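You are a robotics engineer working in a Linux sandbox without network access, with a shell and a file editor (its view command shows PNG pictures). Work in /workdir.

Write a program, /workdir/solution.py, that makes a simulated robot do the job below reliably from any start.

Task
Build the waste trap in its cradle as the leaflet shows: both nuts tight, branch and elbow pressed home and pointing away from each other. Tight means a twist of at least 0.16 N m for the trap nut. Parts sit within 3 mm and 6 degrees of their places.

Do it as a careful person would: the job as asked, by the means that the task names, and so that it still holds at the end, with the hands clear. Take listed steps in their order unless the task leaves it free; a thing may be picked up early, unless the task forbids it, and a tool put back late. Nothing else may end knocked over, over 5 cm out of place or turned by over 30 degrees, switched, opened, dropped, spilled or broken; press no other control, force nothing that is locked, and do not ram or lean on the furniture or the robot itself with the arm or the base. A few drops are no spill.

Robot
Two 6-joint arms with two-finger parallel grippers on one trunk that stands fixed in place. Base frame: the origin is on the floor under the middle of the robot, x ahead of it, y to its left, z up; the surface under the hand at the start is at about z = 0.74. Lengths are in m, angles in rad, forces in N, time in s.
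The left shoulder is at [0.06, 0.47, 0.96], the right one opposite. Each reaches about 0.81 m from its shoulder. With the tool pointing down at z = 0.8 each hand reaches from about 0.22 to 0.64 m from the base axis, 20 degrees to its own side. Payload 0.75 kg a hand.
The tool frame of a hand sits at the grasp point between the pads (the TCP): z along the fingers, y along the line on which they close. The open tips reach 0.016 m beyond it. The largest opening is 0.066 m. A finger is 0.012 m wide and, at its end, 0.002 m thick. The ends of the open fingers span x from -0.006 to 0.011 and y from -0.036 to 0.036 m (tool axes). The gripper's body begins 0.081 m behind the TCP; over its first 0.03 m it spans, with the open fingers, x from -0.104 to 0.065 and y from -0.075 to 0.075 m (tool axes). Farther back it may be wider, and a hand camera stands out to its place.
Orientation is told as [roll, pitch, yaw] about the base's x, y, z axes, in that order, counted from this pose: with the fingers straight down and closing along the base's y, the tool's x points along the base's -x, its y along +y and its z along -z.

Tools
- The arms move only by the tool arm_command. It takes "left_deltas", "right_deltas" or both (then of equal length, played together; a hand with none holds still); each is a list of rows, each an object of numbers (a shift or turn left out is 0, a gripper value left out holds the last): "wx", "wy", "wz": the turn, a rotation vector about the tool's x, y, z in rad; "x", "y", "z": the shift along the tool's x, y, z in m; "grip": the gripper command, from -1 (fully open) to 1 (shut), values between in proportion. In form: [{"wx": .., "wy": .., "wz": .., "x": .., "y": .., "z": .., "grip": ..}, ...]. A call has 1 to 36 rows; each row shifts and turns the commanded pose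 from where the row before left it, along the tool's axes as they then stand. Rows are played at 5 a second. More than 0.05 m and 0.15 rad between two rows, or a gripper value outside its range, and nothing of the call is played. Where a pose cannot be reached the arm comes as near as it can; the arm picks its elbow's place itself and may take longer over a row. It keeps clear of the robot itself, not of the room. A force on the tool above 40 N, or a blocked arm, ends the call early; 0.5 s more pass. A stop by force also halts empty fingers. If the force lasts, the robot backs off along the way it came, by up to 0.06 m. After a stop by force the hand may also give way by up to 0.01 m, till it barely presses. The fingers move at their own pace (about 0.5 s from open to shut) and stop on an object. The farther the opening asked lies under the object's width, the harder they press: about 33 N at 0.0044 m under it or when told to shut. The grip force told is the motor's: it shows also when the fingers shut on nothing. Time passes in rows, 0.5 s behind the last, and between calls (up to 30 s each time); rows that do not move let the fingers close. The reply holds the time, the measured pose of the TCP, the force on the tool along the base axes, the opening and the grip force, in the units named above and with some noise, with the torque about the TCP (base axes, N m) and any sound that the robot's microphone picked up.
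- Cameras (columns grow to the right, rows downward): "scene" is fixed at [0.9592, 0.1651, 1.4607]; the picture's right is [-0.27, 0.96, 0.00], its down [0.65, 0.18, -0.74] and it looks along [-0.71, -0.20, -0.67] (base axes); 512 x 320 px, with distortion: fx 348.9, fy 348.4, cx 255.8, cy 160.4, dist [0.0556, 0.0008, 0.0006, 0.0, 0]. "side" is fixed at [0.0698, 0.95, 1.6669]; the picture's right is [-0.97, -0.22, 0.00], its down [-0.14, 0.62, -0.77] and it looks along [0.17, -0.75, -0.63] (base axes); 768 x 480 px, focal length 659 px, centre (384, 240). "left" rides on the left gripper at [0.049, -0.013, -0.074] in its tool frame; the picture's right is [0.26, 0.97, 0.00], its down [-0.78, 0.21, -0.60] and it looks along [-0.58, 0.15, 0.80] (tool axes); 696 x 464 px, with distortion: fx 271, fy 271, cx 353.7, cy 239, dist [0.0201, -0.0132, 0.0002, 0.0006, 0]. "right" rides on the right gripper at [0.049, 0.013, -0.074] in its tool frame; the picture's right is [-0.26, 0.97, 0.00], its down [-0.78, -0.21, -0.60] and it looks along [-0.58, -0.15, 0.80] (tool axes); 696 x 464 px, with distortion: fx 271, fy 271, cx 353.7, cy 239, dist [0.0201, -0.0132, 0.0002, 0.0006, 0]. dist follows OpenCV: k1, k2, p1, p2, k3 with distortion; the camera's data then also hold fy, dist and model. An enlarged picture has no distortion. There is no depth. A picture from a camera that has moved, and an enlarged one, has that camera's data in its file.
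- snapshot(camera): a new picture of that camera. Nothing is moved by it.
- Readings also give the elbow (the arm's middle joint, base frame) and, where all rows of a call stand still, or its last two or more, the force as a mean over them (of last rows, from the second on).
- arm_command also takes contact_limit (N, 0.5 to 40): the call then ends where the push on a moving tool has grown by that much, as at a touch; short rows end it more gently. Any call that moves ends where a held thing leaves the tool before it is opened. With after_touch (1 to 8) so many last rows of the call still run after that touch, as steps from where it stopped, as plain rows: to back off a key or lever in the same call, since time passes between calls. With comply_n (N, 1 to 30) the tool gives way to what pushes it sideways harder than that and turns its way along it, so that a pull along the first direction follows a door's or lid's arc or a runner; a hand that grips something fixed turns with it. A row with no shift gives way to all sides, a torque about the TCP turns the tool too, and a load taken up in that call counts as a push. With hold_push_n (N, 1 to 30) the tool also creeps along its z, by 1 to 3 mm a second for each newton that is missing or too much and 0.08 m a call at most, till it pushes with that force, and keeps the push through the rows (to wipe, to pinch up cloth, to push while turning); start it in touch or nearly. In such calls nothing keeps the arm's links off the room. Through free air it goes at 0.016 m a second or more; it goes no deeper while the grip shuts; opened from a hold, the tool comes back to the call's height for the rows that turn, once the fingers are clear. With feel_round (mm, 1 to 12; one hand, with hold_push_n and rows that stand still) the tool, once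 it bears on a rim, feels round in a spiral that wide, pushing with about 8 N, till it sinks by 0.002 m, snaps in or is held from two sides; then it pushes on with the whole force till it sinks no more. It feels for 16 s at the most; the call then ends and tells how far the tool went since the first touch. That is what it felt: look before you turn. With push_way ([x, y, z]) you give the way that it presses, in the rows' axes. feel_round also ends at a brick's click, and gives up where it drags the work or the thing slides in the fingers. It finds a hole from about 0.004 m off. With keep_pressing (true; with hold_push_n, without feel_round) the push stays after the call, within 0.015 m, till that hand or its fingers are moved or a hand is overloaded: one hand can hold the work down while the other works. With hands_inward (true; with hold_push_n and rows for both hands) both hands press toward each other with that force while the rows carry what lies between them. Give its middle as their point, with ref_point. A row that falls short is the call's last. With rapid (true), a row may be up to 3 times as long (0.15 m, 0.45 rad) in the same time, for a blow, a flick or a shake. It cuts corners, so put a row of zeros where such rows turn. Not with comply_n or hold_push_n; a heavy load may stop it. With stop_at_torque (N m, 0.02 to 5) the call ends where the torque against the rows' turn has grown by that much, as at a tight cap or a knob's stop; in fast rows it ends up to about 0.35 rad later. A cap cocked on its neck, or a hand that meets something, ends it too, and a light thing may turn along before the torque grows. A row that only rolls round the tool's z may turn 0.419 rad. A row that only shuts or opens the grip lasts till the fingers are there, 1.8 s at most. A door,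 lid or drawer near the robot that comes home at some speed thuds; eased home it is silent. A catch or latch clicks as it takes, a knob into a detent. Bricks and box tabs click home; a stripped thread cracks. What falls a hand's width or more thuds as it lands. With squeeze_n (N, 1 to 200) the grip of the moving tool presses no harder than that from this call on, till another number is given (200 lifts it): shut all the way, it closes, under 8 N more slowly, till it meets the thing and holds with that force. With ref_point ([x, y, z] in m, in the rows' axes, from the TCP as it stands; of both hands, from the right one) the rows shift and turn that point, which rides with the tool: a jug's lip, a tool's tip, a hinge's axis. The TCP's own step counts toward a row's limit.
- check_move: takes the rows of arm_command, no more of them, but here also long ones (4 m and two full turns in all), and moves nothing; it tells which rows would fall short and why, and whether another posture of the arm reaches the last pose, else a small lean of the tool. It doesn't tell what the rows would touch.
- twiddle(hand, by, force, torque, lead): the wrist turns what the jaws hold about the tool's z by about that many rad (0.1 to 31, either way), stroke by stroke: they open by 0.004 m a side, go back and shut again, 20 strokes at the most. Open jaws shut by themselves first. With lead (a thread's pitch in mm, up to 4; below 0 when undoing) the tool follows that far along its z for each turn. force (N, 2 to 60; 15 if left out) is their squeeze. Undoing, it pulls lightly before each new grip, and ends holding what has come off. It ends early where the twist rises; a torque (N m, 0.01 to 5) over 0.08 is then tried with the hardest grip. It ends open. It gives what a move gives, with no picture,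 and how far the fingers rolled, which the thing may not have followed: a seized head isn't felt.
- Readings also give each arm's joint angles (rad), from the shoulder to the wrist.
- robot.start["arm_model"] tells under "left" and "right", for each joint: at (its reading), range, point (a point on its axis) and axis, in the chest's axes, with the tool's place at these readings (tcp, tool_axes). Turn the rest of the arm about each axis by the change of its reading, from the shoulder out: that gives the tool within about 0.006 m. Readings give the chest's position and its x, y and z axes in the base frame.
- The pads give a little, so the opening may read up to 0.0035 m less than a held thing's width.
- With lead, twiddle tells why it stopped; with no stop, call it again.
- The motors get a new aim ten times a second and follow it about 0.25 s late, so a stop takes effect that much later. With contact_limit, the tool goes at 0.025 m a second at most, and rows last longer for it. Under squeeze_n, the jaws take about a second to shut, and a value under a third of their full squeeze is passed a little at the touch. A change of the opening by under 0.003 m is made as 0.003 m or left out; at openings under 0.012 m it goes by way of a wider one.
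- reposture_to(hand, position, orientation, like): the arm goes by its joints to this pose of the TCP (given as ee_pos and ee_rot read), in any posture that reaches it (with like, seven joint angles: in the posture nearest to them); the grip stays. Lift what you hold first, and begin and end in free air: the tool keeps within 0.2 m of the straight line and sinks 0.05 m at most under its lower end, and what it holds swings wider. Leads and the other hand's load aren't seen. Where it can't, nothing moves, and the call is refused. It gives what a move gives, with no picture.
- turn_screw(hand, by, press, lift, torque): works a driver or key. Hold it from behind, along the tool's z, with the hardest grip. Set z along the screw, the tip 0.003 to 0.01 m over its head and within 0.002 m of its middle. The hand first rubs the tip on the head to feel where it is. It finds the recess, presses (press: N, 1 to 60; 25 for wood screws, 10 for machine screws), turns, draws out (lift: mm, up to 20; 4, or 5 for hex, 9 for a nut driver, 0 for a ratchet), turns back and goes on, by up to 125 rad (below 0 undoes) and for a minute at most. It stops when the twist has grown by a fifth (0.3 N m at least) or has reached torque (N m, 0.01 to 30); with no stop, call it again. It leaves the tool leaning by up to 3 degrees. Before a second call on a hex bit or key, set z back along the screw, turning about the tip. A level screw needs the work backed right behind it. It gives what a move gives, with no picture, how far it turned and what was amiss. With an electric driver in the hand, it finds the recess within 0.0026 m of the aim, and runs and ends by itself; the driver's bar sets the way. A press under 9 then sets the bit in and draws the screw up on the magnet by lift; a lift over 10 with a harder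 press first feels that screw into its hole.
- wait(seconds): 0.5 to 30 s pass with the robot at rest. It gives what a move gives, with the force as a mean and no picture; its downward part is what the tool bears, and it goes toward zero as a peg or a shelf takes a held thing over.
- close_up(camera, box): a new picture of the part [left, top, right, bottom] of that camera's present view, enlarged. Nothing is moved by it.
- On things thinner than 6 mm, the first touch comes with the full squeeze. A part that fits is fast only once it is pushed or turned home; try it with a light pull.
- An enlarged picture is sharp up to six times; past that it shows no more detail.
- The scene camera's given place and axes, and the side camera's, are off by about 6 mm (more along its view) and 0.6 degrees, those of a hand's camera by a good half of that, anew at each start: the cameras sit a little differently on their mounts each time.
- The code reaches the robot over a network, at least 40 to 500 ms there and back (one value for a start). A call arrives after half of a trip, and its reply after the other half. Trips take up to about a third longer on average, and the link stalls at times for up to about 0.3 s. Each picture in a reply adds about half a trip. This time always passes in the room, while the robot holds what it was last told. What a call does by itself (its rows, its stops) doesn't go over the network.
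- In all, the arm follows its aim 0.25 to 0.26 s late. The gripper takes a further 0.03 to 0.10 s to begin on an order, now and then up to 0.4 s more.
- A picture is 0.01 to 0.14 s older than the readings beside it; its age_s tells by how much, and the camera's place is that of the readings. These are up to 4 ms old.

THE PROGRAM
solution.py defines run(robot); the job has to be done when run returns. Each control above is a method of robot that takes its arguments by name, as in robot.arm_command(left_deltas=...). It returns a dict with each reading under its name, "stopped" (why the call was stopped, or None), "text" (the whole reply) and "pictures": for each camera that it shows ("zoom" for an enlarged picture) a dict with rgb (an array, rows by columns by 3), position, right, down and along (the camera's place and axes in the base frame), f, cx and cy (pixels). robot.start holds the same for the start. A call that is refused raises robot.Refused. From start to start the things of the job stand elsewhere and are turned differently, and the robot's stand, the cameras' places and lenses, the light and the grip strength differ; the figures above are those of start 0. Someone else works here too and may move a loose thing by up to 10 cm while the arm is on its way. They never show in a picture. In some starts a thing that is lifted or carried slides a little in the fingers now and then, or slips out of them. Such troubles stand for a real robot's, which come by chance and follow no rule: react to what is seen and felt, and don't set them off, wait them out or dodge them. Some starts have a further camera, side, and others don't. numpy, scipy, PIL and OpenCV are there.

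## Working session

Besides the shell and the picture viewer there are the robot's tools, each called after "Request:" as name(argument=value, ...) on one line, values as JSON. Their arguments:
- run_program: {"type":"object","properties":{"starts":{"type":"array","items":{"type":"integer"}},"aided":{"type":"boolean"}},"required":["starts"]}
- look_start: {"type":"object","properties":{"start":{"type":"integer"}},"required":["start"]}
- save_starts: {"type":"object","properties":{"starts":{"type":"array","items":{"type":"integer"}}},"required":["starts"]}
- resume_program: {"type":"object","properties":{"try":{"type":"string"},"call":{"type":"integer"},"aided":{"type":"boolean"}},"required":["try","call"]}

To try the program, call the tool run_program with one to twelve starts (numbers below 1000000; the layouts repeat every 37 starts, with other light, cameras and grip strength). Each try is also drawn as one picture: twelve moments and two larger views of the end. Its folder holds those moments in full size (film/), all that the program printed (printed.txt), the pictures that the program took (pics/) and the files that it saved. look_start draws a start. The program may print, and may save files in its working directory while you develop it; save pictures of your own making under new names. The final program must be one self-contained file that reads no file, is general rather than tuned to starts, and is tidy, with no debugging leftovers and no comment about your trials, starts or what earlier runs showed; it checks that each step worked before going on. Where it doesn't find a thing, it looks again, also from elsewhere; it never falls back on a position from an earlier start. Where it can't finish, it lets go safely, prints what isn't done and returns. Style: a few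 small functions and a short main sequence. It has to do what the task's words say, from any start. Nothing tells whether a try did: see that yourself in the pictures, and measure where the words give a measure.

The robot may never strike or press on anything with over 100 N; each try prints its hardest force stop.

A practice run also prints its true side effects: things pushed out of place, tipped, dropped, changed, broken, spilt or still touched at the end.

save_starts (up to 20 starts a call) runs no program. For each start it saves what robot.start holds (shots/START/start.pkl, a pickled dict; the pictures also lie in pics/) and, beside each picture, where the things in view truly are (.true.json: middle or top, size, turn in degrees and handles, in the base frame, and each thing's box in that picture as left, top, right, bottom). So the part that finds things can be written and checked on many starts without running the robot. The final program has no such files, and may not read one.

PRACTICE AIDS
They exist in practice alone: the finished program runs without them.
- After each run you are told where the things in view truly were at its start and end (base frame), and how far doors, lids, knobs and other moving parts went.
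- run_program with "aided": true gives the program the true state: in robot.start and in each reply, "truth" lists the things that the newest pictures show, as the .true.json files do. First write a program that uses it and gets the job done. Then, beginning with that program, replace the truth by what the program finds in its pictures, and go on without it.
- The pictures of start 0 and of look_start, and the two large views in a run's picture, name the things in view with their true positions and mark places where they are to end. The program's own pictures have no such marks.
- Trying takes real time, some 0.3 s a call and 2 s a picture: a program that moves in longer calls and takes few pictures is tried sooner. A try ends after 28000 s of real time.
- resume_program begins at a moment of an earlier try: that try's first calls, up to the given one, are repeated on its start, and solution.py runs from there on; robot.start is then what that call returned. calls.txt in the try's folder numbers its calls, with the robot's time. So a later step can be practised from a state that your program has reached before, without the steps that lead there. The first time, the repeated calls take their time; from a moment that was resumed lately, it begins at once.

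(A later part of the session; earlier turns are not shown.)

```bash
cd /workdir; cat src/30_kinematics.py src/40_arm.py src/50_bench.py
```

```text
# ---------------------------------------------------------------- kinematics

TOOL_DOWN = pose(np.diag([-1., 1., -1.]))
FLANGE = pose(np.c_[-Z, Y, X])
MOVING = [0, 1, 3, 4, 5, 6]


class Kinematics:
    """Joint angles are: swing, shoulder and elbow pitch, forearm roll, wrist pitch, tool roll."""

    def __init__(self, model, chest):
        point = np.array(model["point"])[MOVING] + chest
        tool = pose(Rotation.from_matrix(np.transpose(model["tool_axes"])).as_matrix(), np.add(model["tcp"], chest))
        self.shoulder = point[1]
        self.upper, self.fore, self.hand = norm(np.diff([*point[[1, 2, 4]], tool[:3, 3]], axis=0), axis=1)
        q = self.solve(tool)[0]
        self.sign = np.sign((self.jacobian(q)[3:].T * np.array(model["axis"])[MOVING]).sum(1))
        self.zero = np.array(model["at"])[MOVING] - self.sign * q
        self.limits = np.sort((np.array(model["range"])[MOVING].T - self.zero) * self.sign, axis=0)

    def links(self, q):
        """Frames of the six joints and of the tool."""
        frames, T = [], shift(self.shoulder)
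        for i, (axis, length) in enumerate(zip((Z, Y, Y, X, Y, X), (0, self.upper, self.fore, 0, 0, self.hand))):
            frames.append(T @ turn(axis, q[..., i]))
            T = frames[-1] @ shift(X * length)
        return frames + [T @ FLANGE]

    def tool(self, q):
        return self.links(q)[-1]

    def jacobian(self, q):
        *frames, tool = self.links(q)
        axes = np.array([T[:3, k] for T, k in zip(frames, (2, 1, 1, 0, 1, 0))])
        return np.c_[np.cross(axes, tool[:3, 3] - np.array(frames)[:, :3, 3]), axes].T

    def solve(self, T, wrist=1):
        """Joint angles for tool poses, with the wrist bent down (1) or up (-1), and the reach to spare."""
        w = T[..., :3, 3] - self.hand * T[..., :3, 2] - self.shoulder
        d = norm(w, axis=-1)
        elbow = np.arccos(np.clip((d * d - self.upper ** 2 - self.fore ** 2) / (2 * self.upper * self.fore), -1, 1))
        lift = np.arctan2(self.fore * np.sin(elbow), self.upper + self.fore * np.cos(elbow))
        heading, pitch = np.arctan2(w[..., 1], w[..., 0]), -np.arcsin(w[..., 2] / d) - lift
        W = inv(turn(Z, heading) @ turn(Y, pitch + elbow)) @ T @ inv(FLANGE)
        q = [heading, pitch, elbow, np.arctan2(wrist * W[..., 1, 0], -wrist * W[..., 2, 0]),
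             wrist * np.arccos(np.clip(W[..., 0, 0], -1, 1)), np.arctan2(wrist * W[..., 0, 1], wrist * W[..., 0, 2])]
        return np.stack(q, -1), self.upper + self.fore - d

    def ease(self, T, wrist=1):
        """How freely the arm reaches tool poses: 0 at its limits, 1 and more with room to spare."""
        q, spare = self.solve(T, wrist)
        room = np.minimum(q - self.limits[0], self.limits[1] - q)
        return np.min([spare / .025, room[..., 1] / .1, room[..., 2:].min(-1) / .25, (wrist * q[..., 4] - .2) / .25], axis=0)

# ---------------------------------------------------------------- one arm

TICK = 1.6e-3
OPEN = .066
STIFFNESS = np.array([43, 265, 227, 10.4, 37, 10.4])
LEAD = np.array([[2, -4, 3, 2, 2, 3], [-2, -40, -9, -2, -6, -3]]) * 1e-3
LEAD_SPREAD = np.array([3, 18, 6, 4, 5, 6]) * 1e-3
FINGER = np.array([(16, 0, 8.5, 2), (-6, -4, 13.5, 9.5), (-48, -24, 26, 22), (-81, -24, 26, 22)]) * MM
HOUSING = [((-35, -75, -135), (35, 75, -81)), ((-108, -25, -150), (-35, 25, -85)),
           ((33, -33, -100), (66, 33, -60)), ((-40, -40, -260), (40, 40, -135))]


def finger_points(gap, heights, spread=0):
    """Points along the edges of both fingers, in the tool frame."""
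    low, high, thick = (np.interp(heights, FINGER[::-1, 0], column[::-1]) for column in FINGER.T[1:])
    points = np.vstack([np.c_[x, gap / 2 + y, heights] for x in (low - spread, (low + high) / 2, high + spread)
                        for y in (0 * thick - spread, thick + spread)])
    return np.array([points, points * [1, -1, 1]])


def box_points(low, high, step=20):
    grid = np.stack(np.meshgrid(*[np.linspace(a, b, (b - a) // step + 2) for a, b in zip(low, high)]), -1)
    return grid[((grid == low) | (grid == high)).any(-1)] * MM


def hand_points(gap):
    fingers = finger_points(gap, np.array([16, 8, 0, -10, -22, -35, -48, -64]) * MM)
    return np.vstack([*fingers, *(box_points(*box) for box in HOUSING)])


class Arm:
    """Moves an arm exactly in spite of its soft joints, and takes pictures with its camera."""

    def __init__(self, robot, name):
        self.robot, self.name = robot, name
        self.kin = Kinematics(robot.start["arm_model"][name], robot.start["chest position"])
        self.note(robot.start)
        picture = robot.start["pictures"][name]
        axes = np.transpose([picture[key] for key in ("right", "down", "along")])
        self.mount = inv(self.kin.tool(self.q)) @ pose(Rotation.from_matrix(axes).as_matrix(), picture["position"])
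        self.lens = {key: picture[key] for key in ("f", "cx", "cy", "rgb")}
        self.tint = np.percentile(blueness(picture["rgb"])[picture["rgb"][..., 1] > 50], 20)
        self.lead, self.bias = LEAD.copy(), np.zeros(6)
        self.aim, self.nudged, self.load = self.q, None, None

    def note(self, reply):
        self.q = (np.array(reply[self.name + "_joint angles"])[MOVING] - self.kin.zero) * self.kin.sign
        self.gap = reply[self.name + "_finger_gap"]
        self.reply = reply

    @property
    def wrist(self):
        return 1 if self.q[4] >= 0 else -1

    @property
    def tool(self):
        return self.kin.tool(self.q + self.bias)

    def joints(self, T, wrist=None):
        return self.kin.solve(T, wrist or self.wrist)[0] - self.bias

    def jump(self, q, splits=3):
        """Goes to joint angles by the joints, in shorter hops if need be."""
        T, like = self.kin.tool(q), np.insert(q * self.kin.sign + self.kin.zero, 2, 0)
        angles = Rotation.from_matrix((T @ TOOL_DOWN)[:3, :3]).as_euler("xyz")
        try:
            self.note(self.robot.reposture_to(hand=self.name, position=T[:3, 3].tolist(), orientation=angles.tolist(),
                                              like=like.tolist()))
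        except self.robot.Refused as refusal:
            log('REFUSED', refusal, T[:3, 3], q)
            if not splits:
                raise Trouble(f"the {self.name} arm can't go there: {refusal}")
            self.jump((self.q + q) / 2, splits - 1)
            return self.jump(q, splits - 1)
        self.aim = q
        if self.reply["stopped"]:
            self.aim = self.q
            raise Trouble(self.reply["stopped"])

    def play(self, aims, **options):
        """Commands a series of joint angles. Tells whether all of them were played."""
        steps = []
        for a, b in zip([self.aim, *aims], aims):
            step = inv(self.kin.tool(a)) @ self.kin.tool(b)
            count = int(max(norm(step[:3, 3]) / .04, norm(rotvec(step)) / .13)) + 1
            steps += list(np.linspace(a, b, count + 1)[1:])
        for first in range(0, len(steps), 36):
            poses = self.kin.tool(np.array([self.aim, *steps[first:first + 36]]))
            rows = [dict(zip(("x", "y", "z", "wx", "wy", "wz"), map(float, [*T[:3, 3], *rotvec(T)])))
                    for T in inv(poses[:-1]) @ poses[1:]]
            self.note(self.robot.arm_command(**{self.name + "_deltas": rows}, **options))
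            self.aim = steps[first + len(rows) - 1]
            if self.reply["stopped"] or "out of reach" in self.reply["text"]:
                log('STOP', self.reply['stopped'], [l for l in self.reply['text'].split('\n') if not l.startswith(('left_', 'right_', 'chest', 't:'))])
                self.jump(self.q, 0)
                return False
        return True

    def glide(self, path, free=True, **options):
        """Follows joint angles, leading each joint by what friction holds back. Free moves tell how much."""
        before = last = self.q
        lead, way, aims = self.aim - self.q, np.zeros(6, int), []
        for q in path:
            moves = np.abs(q - last) > .6 * TICK
            way, last = np.where(moves, np.sign(q - last), way), np.where(moves, q, last)
            lead = np.where(way > 0, self.lead[0], np.where(way < 0, self.lead[1], lead))
            aims.append(last + lead)
        done = self.play(aims + aims[-1:], **options)
        if done and free:
            lead, ways = self.aim - self.q, np.array([way > 0, way < 0])
            slid = (self.q - before) * way > 5 * TICK
            self.lead += .7 * (lead - self.lead) * (ways & (slid | ((lead - self.lead) * way > 0)))
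            self.lead = np.clip(self.lead, LEAD - LEAD_SPREAD, LEAD + LEAD_SPREAD)
        return done

    def line(self, T, pace=.012):
        """Joint angles along the straight way to a tool pose."""
        start = self.tool
        way, twist = T[:3, 3] - start[:3, 3], rotvec(T @ inv(start))
        count = int(max(norm(way), .15 * norm(twist)) / pace) + 1
        parts = np.arange(1, count + 1) / count
        turned = turn(twist, parts * norm(twist))[:, :3, :3] @ start[:3, :3]
        return self.joints(pose(turned, start[:3, 3] + parts[:, None] * way))

    def nudge(self, T, point):
        """A small move toward a pose, exact for a point on the load. The sticky shoulder stays still."""
        change, J = T @ inv(self.tool), self.kin.jacobian(self.q + self.bias)
        J[:3] += np.cross(J[3:].T, point - self.tool[:3, 3]).T
        weights = np.array([1, 1, .6, .04, .04, .04])
        miss = np.r_[apply(change, point) - point, rotvec(change)]
        aim = self.aim + np.linalg.lstsq(weights[:, None] * J * [1, 0, 1, 1, 1, 1], weights * miss)[0]
        if self.aim is not self.nudged:
            aim[1] = self.q[1] + self.lead[:, 1].mean()
        self.play([aim, aim])
        self.nudged = self.aim

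    def grip(self, gap, **options):
        rows = [{"grip": float(np.clip(1 - 2 * gap / OPEN, -1, 1))}, {}]
        self.note(self.robot.arm_command(**{self.name + "_deltas": rows}, **options))

    def look(self, points=None, margin=.02, box=None):
        """An enlarged picture that shows the points, or else the box or the camera's whole view."""
        whole = np.array(self.lens["rgb"].shape[1::-1], float)
        if points is not None:
            lens = View(self.lens, self.tool @ self.mount)
            pixels, border = lens.project(points).clip(0, whole), margin * lens.scale(np.mean(points, 0))
            size = whole * np.clip(((np.ptp(pixels, axis=0) + 2 * border) / whole).max(), 1 / 6, 1)
            corner = np.clip((pixels.min(0) + pixels.max(0) - size) / 2, 0, whole - size)
            box = (*corner, *(corner + size))
        picture = self.robot.close_up(camera=self.name, box=[int(v) for v in box or (0, 0, *whole)])["pictures"]["zoom"]
        return View(picture, self.tool @ self.mount, self.blind_spots(self.tool, self.gap), self.tint)

    @staticmethod
    def blind_spots(tool, gap):
        return [apply(tool, finger) for finger in finger_points(gap, [.017, -.006, -.048], 1.2 * MM)]

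    def find_fingers(self, views):
        """Corrects the camera's place on the hand from the dark fingers in pictures of equal frame."""
        bright = np.max([cv2.GaussianBlur(view.rgb.max(2), (0, 0), 1) for view in views], axis=0)
        dark = bright < .42 * np.percentile(bright, 75)
        depth = ndimage.distance_transform_edt(~dark) - ndimage.distance_transform_edt(dark)
        depth = ndimage.gaussian_filter(depth - .5 * np.sign(depth), 1)
        lines = finger_points(self.gap, np.linspace(.0154, -.006, 8)).reshape(2, 6, 8, 3)
        edges = np.vstack([*lines[:, 0], *lines[:, 5], *lines[:, [2, 2, 2], 0]])
        view = views[0]

        def misfit(offset):
            pixels = view.project(apply(view.at @ inv(self.mount), edges - offset * MM))
            return np.r_[ndimage.map_coordinates(depth, pixels.T[::-1], order=1, mode="nearest"), offset / 4]

        fits = [least_squares(misfit, guess, loss="soft_l1") for guess in 4 * np.r_[np.eye(3), -np.eye(3)]]
        best = min(fits, key=lambda fit: fit.cost)
        self.mount = shift(best.x * MM) @ self.mount
        log('fingers', best.x, best.cost)


# ---------------------------------------------------------------- the bench and moves across it

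TABLE, BOARD, RIM = .74, .758, .863
PLATFORM = ((-1, -1, 0), (.17, 1, .833))
FIXTURES = np.array([[(-210, -350, -130), (130, 350, -105)], [(-41, -82, -130), (41, 82, -38)]]
                    + [[(-118, y - 32, -130), (-102, y + 32, -95)] for y in (-150, 150)]
                    + [[(35, y - 15, -130), (65, y + 15, -95)] for y in (-260, -170, 170, 260)]) * MM
PARTS = [LONG_PIPE, SHORT_PIPE, WASHER, WASHER, NUT, NUT, BRANCH, ELBOW]


class Bench:
    """What is known of the work: the bend in its cradle, the loose parts and those built in."""

    def __init__(self, robot):
        self.arms = [Arm(robot, name) for name in ("left", "right")]
        self.bend, self.loose, self.built = Thing(BEND, shift([.47, 0, RIM])), [], []

    def things(self, *but):
        return [thing for thing in (self.bend, *self.loose, *self.built) if thing not in but]

    def missing(self):
        known = [thing.shape for thing in self.things()]
        return [shape for shape in dict.fromkeys(PARTS) if known.count(shape) < PARTS.count(shape)]

    def around(self, thing, *but):
        """The things that may hide a thing."""
        return [other for other in self.things(thing, *but) if norm(other.middle - thing.middle) < .16]

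    def distance(self, points, skip=()):
        """From points to the nearest thing or fixture."""
        local = apply(inv(self.bend.at), points)
        leaflet = np.maximum(.9 * (.19 - local[..., 0] + .5 * (points[..., 2] - TABLE)),
                             np.maximum(np.abs(local[..., 1]) - .3, points[..., 2] - 1.005))
        d = np.min([points[..., 2] - TABLE, box_distance(points, *PLATFORM), leaflet], axis=0)
        low = points[..., 2] < RIM
        d[low] = np.min([d[low]] + [box_distance(local[low], *box) for box in FIXTURES], axis=0)
        for thing in self.things(*skip):
            near = ((points - thing.middle) ** 2).sum(-1) < (thing.shape.radius + .04) ** 2
            d[near] = np.minimum(d[near], thing.distance(points[near]))
        return d

    def clearance(self, tools, points, skip=(), slack=0):
        """For tool poses: how far the points that ride on it stay from everything, less some slack for its body."""
        chunks, slack = np.array_split(tools, len(tools) // 400 + 1), slack * (-points[:, 2] / .06).clip(0, 1)
        return np.concatenate([(self.distance(apply(chunk, points), skip) - slack).min(-1) for chunk in chunks])

    def shaded(self, eyes, target, skip=()):
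        """For camera places: whether things stand in the way to a point."""
        way = eyes - target
        points = target + unit(way)[:, None] * np.arange(.045, .16, .01)[:, None].clip(0, norm(way, axis=1)[:, None, None])
        return self.distance(points, skip).min(1) < .012

    def travel(self, arm, q):
        """Takes an arm to joint angles on a clear way, after parking the other one."""
        for other in self.arms:
            if other is not arm and not is_parked(other):
                self.steer(other, parking(other))
        self.steer(arm, q)

    def steer(self, arm, q):
        points = np.vstack([hand_points(arm.gap), *([arm.load.skin] if arm.load else [])])
        routes = []
        for height in (0, .92, .97, 1.02, 1.07, 1.12, 1.17):
            corners = np.array([arm.q, *raised(arm, arm.q, height), *raised(arm, q, height)[::-1], q])
            path = np.concatenate([np.linspace(a, b, int(np.abs(b - a).max() / .04) + 2)
                                   for a, b in zip(corners, corners[1:])])
            tools = arm.kin.tool(path + arm.bias)
            room = self.clearance(tools, points)
            away = norm(tools[:, None, :3, 3] - tools[[0, -1], :3, 3], axis=-1)
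            wanted = np.minimum((np.minimum(room[[0, -1]], .01) - .003 + .4 * away).min(1), .035)
            routes.append(((room - wanted).min(), corners))
            if routes[-1][0] >= 0:
                break
        for corner in max(routes, key=lambda route: route[0])[1][1:]:
            arm.jump(corner)

    def nearest_arm(self, point):
        return min(self.arms, key=lambda arm: norm(arm.kin.shoulder - point))

    def viewpoint(self, arm, target, distance, tilt=10, swivel=0, roll=0):
        """Joint angles, near the wished tool angles, from which the camera sees a point past the fingers."""
        tilts, swivels, ranges = (a.ravel() for a in np.meshgrid(np.arange(-20, 61, 10), np.arange(-60, 61, 20),
                                                                 distance + np.arange(5) * .03))
        way = target - arm.kin.shoulder
        tools = turn(Z, np.arctan2(way[1], way[0]) + swivels * DEG) @ leaning(tilts * DEG) @ turn(Z, roll * DEG)
        sight = arm.mount[:3, 3] + ranges[:, None] * (arm.mount[:3, :3] @ unit([0, -.35, 1]))
        tools[:, :3, 3] = target - (tools[:, :3, :3] @ sight[..., None])[..., 0]
        fault = np.abs(tilts - tilt) / 10 + np.abs(swivels - swivel) / 20 + (ranges - distance) / .03
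        fault += 100 * np.maximum(.8 - arm.kin.ease(tools), 0)
        fault += 6 * self.shaded(apply(tools, arm.mount[:3, 3]), target)
        fault += 2000 * np.maximum(.03 - self.clearance(tools, hand_points(OPEN)), 0)
        return arm.joints(tools[fault.argmin()], 1)


def leaning(tilt):
    """The tool pointing down and, by the tilt, ahead."""
    return turn(Y, -tilt) @ TOOL_DOWN


def parking(arm):
    return arm.joints(shift(arm.kin.shoulder + [.27, 0, .12]) @ TOOL_DOWN, 1)


def is_parked(arm):
    return np.abs(arm.aim - parking(arm)).max() < .1


def raised(arm, q, height):
    """Joint angles on the way up to a height: straight up, and drawn in where the reach ends."""
    T, wrist = arm.kin.tool(q + arm.bias), 1 if q[4] >= 0 else -1
    rise = height - T[2, 3]
    if rise < .02:
        return []
    inward = unit((arm.kin.shoulder - T[:3, 3]) * [1, 1, 0])
    tools = shift(rise * Z + np.arange(0, .2, .01)[:, None] * inward) @ T
    above = arm.joints(tools[(arm.kin.solve(tools, wrist)[1] > .015).argmax()], wrist)
    return [np.clip(above, *(arm.kin.limits + [[.05], [-.05]]))]
```

```bash
cd /workdir; cat src/60_finding.py src/70_planning.py
```

```text
# ---------------------------------------------------------------- finding the parts

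ANY_TURN = pose(Rotation.random(5000, random_state=0).as_matrix())
WIDE = (90, 0, 606, 344)
BEND_BELLY = box_points((-22, -60, -70), (22, 60, -38))


def resting(view, shape, point, turns):
    """Poses of a shape that rests on the board with its middle in line with a point."""
    heights = BOARD - .003 - ((shape.skin[::4] - shape.middle) @ turns[:, 2, :3].T).min(0)
    return shift(view.ground(view.project(point), heights)) @ turns @ shift(-shape.middle)


def outline_guesses(view, shape, point, blob, count=40):
    """The resting poses whose outlines agree best with a blob."""
    poses = resting(view, shape, point, ANY_TURN if shape in (BRANCH, ELBOW) else ANY_TURN[:1500])
    facing = shift(view.eye) @ swing(Z, point - view.eye)
    cell = 4 * MM / norm(point - view.eye)
    local = apply(inv(facing) @ poses, shape.skin)
    u, v = np.moveaxis(np.int32(local[..., :2] / local[..., 2:] / cell + 18).clip(0, 35), -1, 0)
    outlines = np.zeros((len(poses), 36, 36), bool)
    outlines[np.arange(len(poses))[:, None], u, v] = True
    outlines = np.float32(ndimage.binary_closing(outlines, np.ones((1, 2, 2)))).reshape(len(poses), -1)
    moves, cells = np.mgrid[-4:5, -4:5].reshape(2, -1).T, np.mgrid[-17.5:18, -17.5:18].reshape(2, -1).T
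    rays = np.insert((moves[:, None] + cells) * cell, 2, 1, axis=-1)
    seen = np.float32(view.sample(blob, apply(facing, rays)))
    shared = outlines @ seen.T
    overlap = shared / (outlines.sum(1)[:, None] + seen.sum(1) - shared)
    return [Thing(shape, shift(facing[:3, :2] @ moves[overlap[i].argmax()] * 4 * MM) @ poses[i])
            for i in np.argsort(-overlap.max(1))[:count]]


def credit(view, thing, score, blob, known):
    """How well a fitted thing explains a blob; nothing if it does not rest on the bench."""
    lowest = thing.skin[:, 2].min()
    covered = (view.cover(thing) & blob).sum() / max(blob.sum(), 1)
    rests = TABLE - .012 < lowest < BOARD + .022
    return score * min(covered / .85, 1) * min(view.share(thing, known) / .7, 1) * rests


def identify(view, point, shapes, known):
    """Which of the shapes makes the blob at a point, and how it lies."""
    found = blobs(view, known, WASHER in shapes)
    if not found:
        return None
    point, blob = min(found, key=lambda blob: norm(blob[0] - point))
    results = []
    for lying in (False, True):
        for shape in shapes:
            if lying:
                guesses = best_of([result for guess in outline_guesses(view, shape, point, blob)
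                                   for result in view.slide(guess, .006, known, (-.12, 0, .12))], 8)
            else:
                upright = resting(view, shape, point, np.eye(4)[None])[0]
                guesses = view.slide(Thing(shape, upright), .06, known)
                guesses += [result for guess, _ in guesses for result in view.slide(guess, .02, known)]
            for guess, _ in guesses:
                thing, score = view.refine(guess, known)
                results.append((thing, credit(view, thing, score, blob, known)))
        for thing, score in best_of(results, 1):
            log('identify', lying, point, [(NAMES[t.shape], round(c, 2)) for t, c in best_of(results, 4)])
            if score > (.47 if lying else .63):
                return view.roll(thing, known)[0] if thing.shape is BRANCH else thing
    return None


def blobs(view, known, red):
    """Pale or red patches over the table that nothing known explains: their places and pixels."""
    pixels = np.dstack(np.meshgrid(*map(np.arange, view.free.shape[::-1])))
    ground = view.ground(pixels, BOARD)
    ahead, across, _ = np.moveaxis(apply(inv(known[0].at), ground), -1, 0)
    area = ((ground - view.eye) @ view.at[:3, 2] / view.f) ** 2
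    mask = view.red.copy() if red else np.uint8(view.paleness > .5)
    mask &= (view.ground(pixels, PLATFORM[1][2])[..., 0] > PLATFORM[1][0] + .008) & (np.abs(across) < .5) & (ahead > -.3)
    labels = cv2.connectedComponents(mask)[1]
    beyond, cut = (np.bincount(labels.ravel(), weights.ravel())[labels] for weights in (
        area * (ahead > .2), 1 - cv2.erode(view.free, np.ones((3, 3)))))
    mask &= ~((beyond > np.where(cut > 0, 5e-4, 6e-3)) & (ahead > .14))
    cv2.fillConvexPoly(mask, cv2.convexHull(np.int32(view.project(apply(known[0].at, BEND_BELLY)).clip(-2e4, 2e4))), 0)
    for thing in known:
        mask &= 1 - view.cover(thing, 3 * MM)
    count, labels = cv2.connectedComponents(mask if red else cv2.morphologyEx(mask, cv2.MORPH_OPEN, np.ones((3, 3))))
    sizes = np.bincount(labels.ravel(), area.ravel(), count)
    return [(view.ground(pixels[labels == i].mean(0), BOARD + .025), np.uint8(labels == i))
            for i in 1 + np.argsort(-sizes[1:]) if sizes[i] > 1.5e-4]


def relook(bench, arm, thing, span=.03):
    """Corrects a thing's pose from a new picture. Tells whether it is there, or None if it is hidden."""
    view, others = arm.look(thing.skin, span * .7 + .006), bench.around(thing)
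    if view.share(thing, others) < .3:
        return None
    seen, score = view.track(thing, others, span)
    if thing.shape is BRANCH:
        seen, score = view.roll(seen, others)
    there = is_real(view, seen, score)
    log('relook', NAMES[thing.shape], there, '%.2f' % score, (seen.middle - thing.middle) * 1e3, seen.middle * 1e3); draw(view, [seen], 'relook')
    if there:
        thing.at = steadied(seen, thing.at)
    return there


def steadied(thing, before):
    """A fitted pose, set upright if it nearly is, and without a turn that leaves the shape the same."""
    axis = thing.at[:3, 2]
    if thing.shape in (LONG_PIPE, SHORT_PIPE, WASHER) and axis @ [-.3, 0, 1] < 0:
        axis = -axis
    R = thing.at if thing.shape in (BRANCH, ELBOW) else before
    R = swing(R[:3, 2], Z if angle_between(axis, Z) < 4 * DEG else axis) @ pose(R[:3, :3])
    return shift(thing.middle) @ R @ shift(-thing.shape.middle)


def is_real(view, thing, score):
    """Whether a fit is good and has its shape's colour."""
    pixels = (view.cover(thing) & view.free) > 0
    coloured = view.red if thing.shape is WASHER else view.paleness > .35
    return bool(score > .45 and pixels.any() and coloured[pixels].mean() > .1)


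def inspect(bench, spot, distance=.27, swivel=0, arm=None):
    """Looks at a spot, forgets the parts that have left it, and makes out those that are new there."""
    arm = arm or bench.nearest_arm(spot)
    arm.grip(OPEN)
    bench.travel(arm, bench.viewpoint(arm, spot, distance, 0, swivel))
    for thing in list(bench.loose):
        if norm(thing.middle - spot) < .1 and relook(bench, arm, thing) is False:
            bench.loose.remove(thing)
    if not bench.missing():
        return
    view = arm.look(box=WIDE); draw(view, bench.things(), 'wide')
    for red in (True, False):
        for point, _ in blobs(view, bench.things(), red):
            shapes = [shape for shape in bench.missing() if (shape is WASHER) == red]
            if shapes and norm(point - spot) < .16:
                zoom = arm.look(point + .06 * np.r_[np.eye(3), -np.eye(3)], .015)
                thing = identify(zoom, point, shapes, bench.things()); draw(zoom, [thing] if thing else [], 'ident')
                if thing and all(other.distance(thing.skin).min() > -.002 or
                                 norm(other.middle - thing.middle) > .035 for other in bench.things()):
                    bench.loose.append(thing)


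def survey(bench, start, enough=lambda: False):
    """Looks over the bench, outward from a point and then from other sides, till all parts are known."""
    spots = [apply(bench.bend.at, [x, y, -.085]) for x in (-.14, -.02, .1) for y in (-.3, -.1, .1, .3)]
    for swivel, distance in ((0, .3), (40, .24), (-40, .24)):
        if enough():
            return
        queue, spot = list(spots), start
        while queue and bench.missing():
            spot = queue.pop(int(np.argmin([norm((other - spot) * [1, 2, 1]) for other in queue])))
            inspect(bench, spot, distance, swivel)


def locate(bench, shape, near, suits):
    """A loose part of a shape, freshly seen; of two, one that suits, or the nearer one to a point."""
    def loose():
        return [thing for thing in bench.loose if thing.shape is shape]

    for _ in range(3):
        survey(bench, near, loose)
        if not loose():
            break
        thing = min(loose(), key=lambda thing: norm(thing.middle - near) - suits(thing))
        inspect(bench, thing.middle, .2)
        if thing in bench.loose:
            return thing
        near = thing.middle
    raise Trouble("it is nowhere to be seen")


def find_bend(bench):
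    """Finds the bend in wide pictures of the bench, roughly."""
    for y in (.07, -.07, .2, -.2):
        spot = np.array([.47, y, .82])
        arm = bench.nearest_arm(spot)
        bench.travel(arm, bench.viewpoint(arm, spot, .33))
        view = arm.look(box=WIDE)
        guesses = [result for x in np.arange(.34, .68, .08) for y in np.arange(-.28, .3, .08) for result in
                   view.slide(Thing(BEND, shift([x, y, RIM])), .045, spins=(-.3, -.15, 0, .15, .3))]
        for guess, _ in best_of(guesses, 4):
            view = arm.look(guess.skin, .04)
            seen, score = view.track(guess)
            log('find bend', score, view.share(seen), seen.at[:3, 3]); draw(view, [seen], 'bend')
            if score > .62 and view.share(seen) > .7 and seen.at[2, 2] > .98 and abs(seen.at[2, 3] - RIM) < .03:
                bench.bend.at = shift([*seen.at[:2, 3], RIM]) @ turn(Z, np.arctan(seen.at[1, 0] / seen.at[0, 0]))
                return
    raise Trouble("the bend is nowhere to be seen")


def calibrate(bench):
    """Finds the offsets of the joints and the true place of the bend. Tells on which side its blue band is."""
    sights, blue = [], np.zeros(2)
    for arm in bench.arms:
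        backdrops = []
        for distance, tilt, swivel, roll in ((.24, 0, 0, 0), (.17, 30, 40, 0), (.17, 10, 0, 90), (.17, 10, 0, -90),
                                             (.17, 30, -40, 0), (.15, 20, 0, 0)):
            bench.travel(arm, bench.viewpoint(arm, bench.bend.middle, distance, tilt, swivel, roll))
            if len(backdrops) < 2:
                backdrops.append(arm.look(box=(150, 140, 546, 404)))
                if len(backdrops) == 2:
                    arm.find_fingers(backdrops)
            view = arm.look(bench.bend.skin, .03)
            seen, score = view.track(bench.bend, span=.04)
            log('bend', score, (seen.at[:3, 3] - bench.bend.at[:3, 3]) * 1e3)
            if score > .62:
                sights.append((arm, arm.q, inv(view.at) @ seen.at))
                adjust(bench, sights)
                for i, y in enumerate((.045, -.045)):
                    band = apply(seen.at, [0, y, -.025])
                    blue[i] += view.sample(view.paleness, band + .024 * unit((view.eye - band) * [1, 1, 0]))
    log('blue', blue)
    if len(sights) < 6:
        raise Trouble("the bend can't be seen well enough")
    return 1 if blue[0] > blue[1] else -1


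def adjust(bench, sights):
    """Sets the joint offsets and the bend's pose that agree best with all sights of it."""
    def misfit(x):
        bias, bend = dict(zip(bench.arms, x[:12].reshape(2, 6))), shift(x[12:15]) @ turn(Z, x[15])
        errors = np.array([inv(bend) @ arm.kin.tool(q + bias[arm]) @ arm.mount @ seen for arm, q, seen in sights])
        return np.r_[errors[:, :3, 3].ravel() / MM, rotvec(errors).ravel() / (.5 * DEG),
                     x[:12] / np.tile([.015, .008, .012, .04, .025, .04], 2), (x[14] - RIM) / .002]

    x = np.r_[np.zeros(12), bench.bend.at[:3, 3], 0]
    fit = least_squares(misfit, x, loss="soft_l1", x_scale=.01); x = fit.x
    if len(sights) > 10: log('calib', x * 1e3, np.sqrt(np.mean(fit.fun ** 2)))
    bench.arms[0].bias, bench.arms[1].bias = x[:12].reshape(2, 6)
    bench.bend.at = shift(x[12:15]) @ turn(Z, x[15])


# ---------------------------------------------------------------- choosing a grasp

# A part meets its base at the point `mouth` (in the base's frame) in the pose `rest`, and goes `depth` farther.
Seat = collections.namedtuple("Seat", "base mouth depth rest", defaults=[np.eye(4)])
Grasp = collections.namedtuple("Grasp", "arm at width wrist")

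AROUND = turn(Z, np.arange(0, 360, 15) * DEG)
BACK = shift(-.045 * Z)
PAD, TIP = np.array([[3, 0, 5], [4, 0, 16]]) * MM
STATIONS = {  # round stretches that the pads can hold: middle, axis, diameter, turns about the axis
    LONG_PIPE: [((0, 0, 84), Z, 40, AROUND), ((0, 0, 62), Z, 40, AROUND)], SHORT_PIPE: [((0, 0, 53), Z, 40, AROUND)],
    WASHER: [], NUT: [((0, 0, 15), Z, 56, AROUND)],
    BRANCH: [((0, 0, 12), Z, 50, AROUND), ((0, 0, 32), Z, 46, AROUND), ((0, 0, 57), Z, 52, AROUND)],
    ELBOW: [((0, 0, 12), Z, 50, AROUND), ((35, 0, 46), X, 48, AROUND), ((8, 0, 38), Z, 45, AROUND[::12])]}
WALLS = {WASHER: [(22.2, 3.2, 3.6)], NUT: [(24, 13, 7.2)]}  # walls to pinch: radius, the tips' height, thickness


def opening(width):
    return min(width + .016, OPEN)


def tips_at(point, tilts):
    """Leaning tool poses that have the fingertips' lowest corner at a point."""
    return shift(point) @ leaning(tilts) @ shift(-TIP - np.outer(np.tanh(4 * tilts), X) * 2.5 * MM)


@functools.cache
def grasps(shape):
    """For each width at which a part can be held: the tool poses for it, in the part's frame."""
    families = []
    for middle, axis, width, turns in STATIONS[shape]:
        tools = (shift(np.multiply(middle, MM)) @ swing(Z, axis) @ turns[:, None]
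                 @ leaning(np.arange(-180, 180, 7.5) * DEG) @ shift(-PAD)).reshape(-1, 4, 4)
        tools = tools[shape.distance(apply(tools, hand_points((width + 2) * MM))).min(1) > 0]
        for back in (0, .012, .024, .036):
            tools = tools[shape.distance(apply(tools, hand_points(opening(width * MM)) - back * Z)).min(1) > .0025]
        families.append((width * MM, tools))
    for radius, height, thickness in np.multiply(WALLS.get(shape, []), MM):
        pinches = np.concatenate([tips_at([0, y, height], np.arange(-30, 46, 7.5) * DEG) for y in (radius, -radius)])
        families.append((thickness, (AROUND[:, None] @ pinches).reshape(-1, 4, 4)))
    return families


def pitch(grasp):
    return np.arctan2(-grasp[..., 2, 0], -grasp[..., 2, 2])


def trouble_of(bench, arm, stages, gap, target, skip=(), wrists=(1, -1)):
    """For series of tool poses (stages x options): how awkward each is, and the wrist's better bend."""
    ease = np.array([arm.kin.ease(stages, wrist).min(0) for wrist in wrists])
    cost = np.where(ease.max(0) > .15, 3 * (1 - ease.max(0).clip(0, 1.2) / 1.2) ** 2, np.inf)
    for stage in stages[:2]:
        reached = np.isfinite(cost)
        if reached.any():
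            room = bench.clearance(stage[reached], hand_points(gap), skip, slack=.008)
            cost[reached] += np.where(room > -.002, ((.012 - room).clip(0) / .009) ** 2, np.inf)
    reached = np.isfinite(cost)
    cameras = stages[0][reached] @ arm.mount
    _, down, along = apply(inv(cameras), target).T
    cost[reached] += 1.5 * bench.shaded(cameras[:, :3, 3], target, skip) + 8 * (-down / along - .45).clip(0, .5)
    return cost, np.array(wrists)[ease.argmax(0)]


def placing(bench, arm, grasp, width, seat, skip=()):
    """For grasps: how awkward the best way to the seat is, with the tool's pose at its mouth and the wrist's bend."""
    mouth = apply(seat.base.at, seat.mouth)
    tools = (shift(mouth) @ AROUND[:, None] @ seat.rest @ grasp).reshape(-1, 4, 4)
    depth, skip = (0, (*skip, seat.base)) if width < .005 else (seat.depth, skip)
    deep = shift(-depth * Z) @ tools
    cost, wrist = trouble_of(bench, arm, np.array([deep, deep @ BACK, shift(.02 * Z) @ tools]), opening(width),
                             mouth - depth * Z, skip)
    cost = cost.reshape(len(AROUND), -1) + (seat.rest[0, 0] < 1) * .3 * (1 - AROUND[:, :1, 0])
    best = cost.argmin(0) * len(grasp) + np.arange(len(grasp))
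    return cost.min(0), tools[best], wrist[best]


def plan(bench, thing, seat):
    """The arm and grasp that suit both the part where it lies and its seat, if there are any."""
    best, least = None, np.inf
    for arm, (width, poses) in itertools.product(bench.arms, grasps(thing.shape)):
        tools = thing.at @ poses
        cost, wrist = trouble_of(bench, arm, np.array([tools, tools @ BACK, shift(.03 * Z) @ tools]), opening(width),
                                 thing.middle, (thing,))
        cost += .5 * np.hypot(1, pitch(poses) / (20 * DEG) - .6) + .6 * (pitch(poses) < 0) + 3 * (width < .01)
        chosen = [i for i in np.argsort(cost)[:60] if cost[i] < least]
        if chosen:
            cost = cost[chosen] + placing(bench, arm, poses[chosen], width, seat, (thing,))[0]
            if cost.min() < least:
                i, least = chosen[cost.argmin()], cost.min()
                best = Grasp(arm, poses[i], width, wrist[i])
    if best: log('plan', NAMES[thing.shape], best.arm.name, 'cost %.1f' % least, 'pitch %.0f' % (pitch(best.at) / DEG), 'lean %.0f' % (angle_between((thing.at @ best.at)[:3, 2], -Z) / DEG), apply(best.at, PAD) * 1e3, best.wrist)
    return best


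def swing_plan(bench, thing, angle):
    """The grasp from above that turns an upright part farthest toward an angle, and how far."""
    best, most, angles = None, -np.inf, np.linspace(0, angle, int(abs(angle) / (20 * DEG)) + 2)
    for arm, (width, poses) in itertools.product(bench.arms, grasps(thing.shape)[:len(STATIONS[thing.shape])]):
        poses = poses[(pitch(poses) > -.1) & (poses[:, 2, 2] < -.6) & (np.abs(poses[:, 2, 1]) < .1)]
        tools = thing.at @ turn(Z, angles)[:, None] @ poses
        stages = np.array([tools, tools @ BACK]).reshape(2, -1, 4, 4)
        cost = trouble_of(bench, arm, stages, opening(width), thing.middle, (thing,), (1,))[0].reshape(len(angles), -1)
        cost[1:][np.abs(np.diff(arm.joints(tools, 1), axis=0)).max(-1) > .9] = np.inf
        merit = (4 * np.sqrt(angles / angle)[:, None] - np.maximum.accumulate(cost) - pitch(poses)
                 - 60 * norm(apply(poses, PAD)[:, :2], axis=1))[1:]
        if merit.size and merit.max() > most:
            (step, i), most = np.unravel_index(merit.argmax(), merit.shape), merit.max()
            best = Grasp(arm, poses[i], width, 1), angles[step + 1]
    if not best:
        raise Trouble("no hand can turn it")
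    log('swing', NAMES[thing.shape], best[0].arm.name, '%.0f of %.0f' % (best[1] / DEG, angle / DEG), 'pitch %.0f' % (pitch(best[0].at) / DEG), '%.1f' % most, apply(best[0].at, PAD) * 1e3)
    return best


def spare_seats(bench, thing):
    """Free places on the board for a part, upright or lying as it does; the handiest first."""
    spots = np.array([[x, y, BOARD - RIM] for x in np.arange(-.16, .09, .02) for y in np.arange(-.3, .31, .02)])
    places = apply(bench.bend.at, spots)
    room = bench.distance(places[:, None] + apply(AROUND[:, None], [[.025, 0, .007], [.05, 0, .007]]).reshape(-1, 3))
    spots = spots[np.argsort(norm(places[:, :2] - [.33, 0], axis=1) + (room.min(1) < .0065))]
    lying = turn(Z, np.pi - np.arctan2(thing.at[1, 2], thing.at[0, 2])) @ pose(thing.at[:3, :3])
    lying = shift([*-apply(lying, thing.shape.middle)[:2], -apply(lying, thing.shape.skin)[:, 2].min()]) @ lying
    return [Seat(bench.bend, spot, 0, rest) for rest in (np.eye(4), lying) for spot in spots[:24:4]]
```

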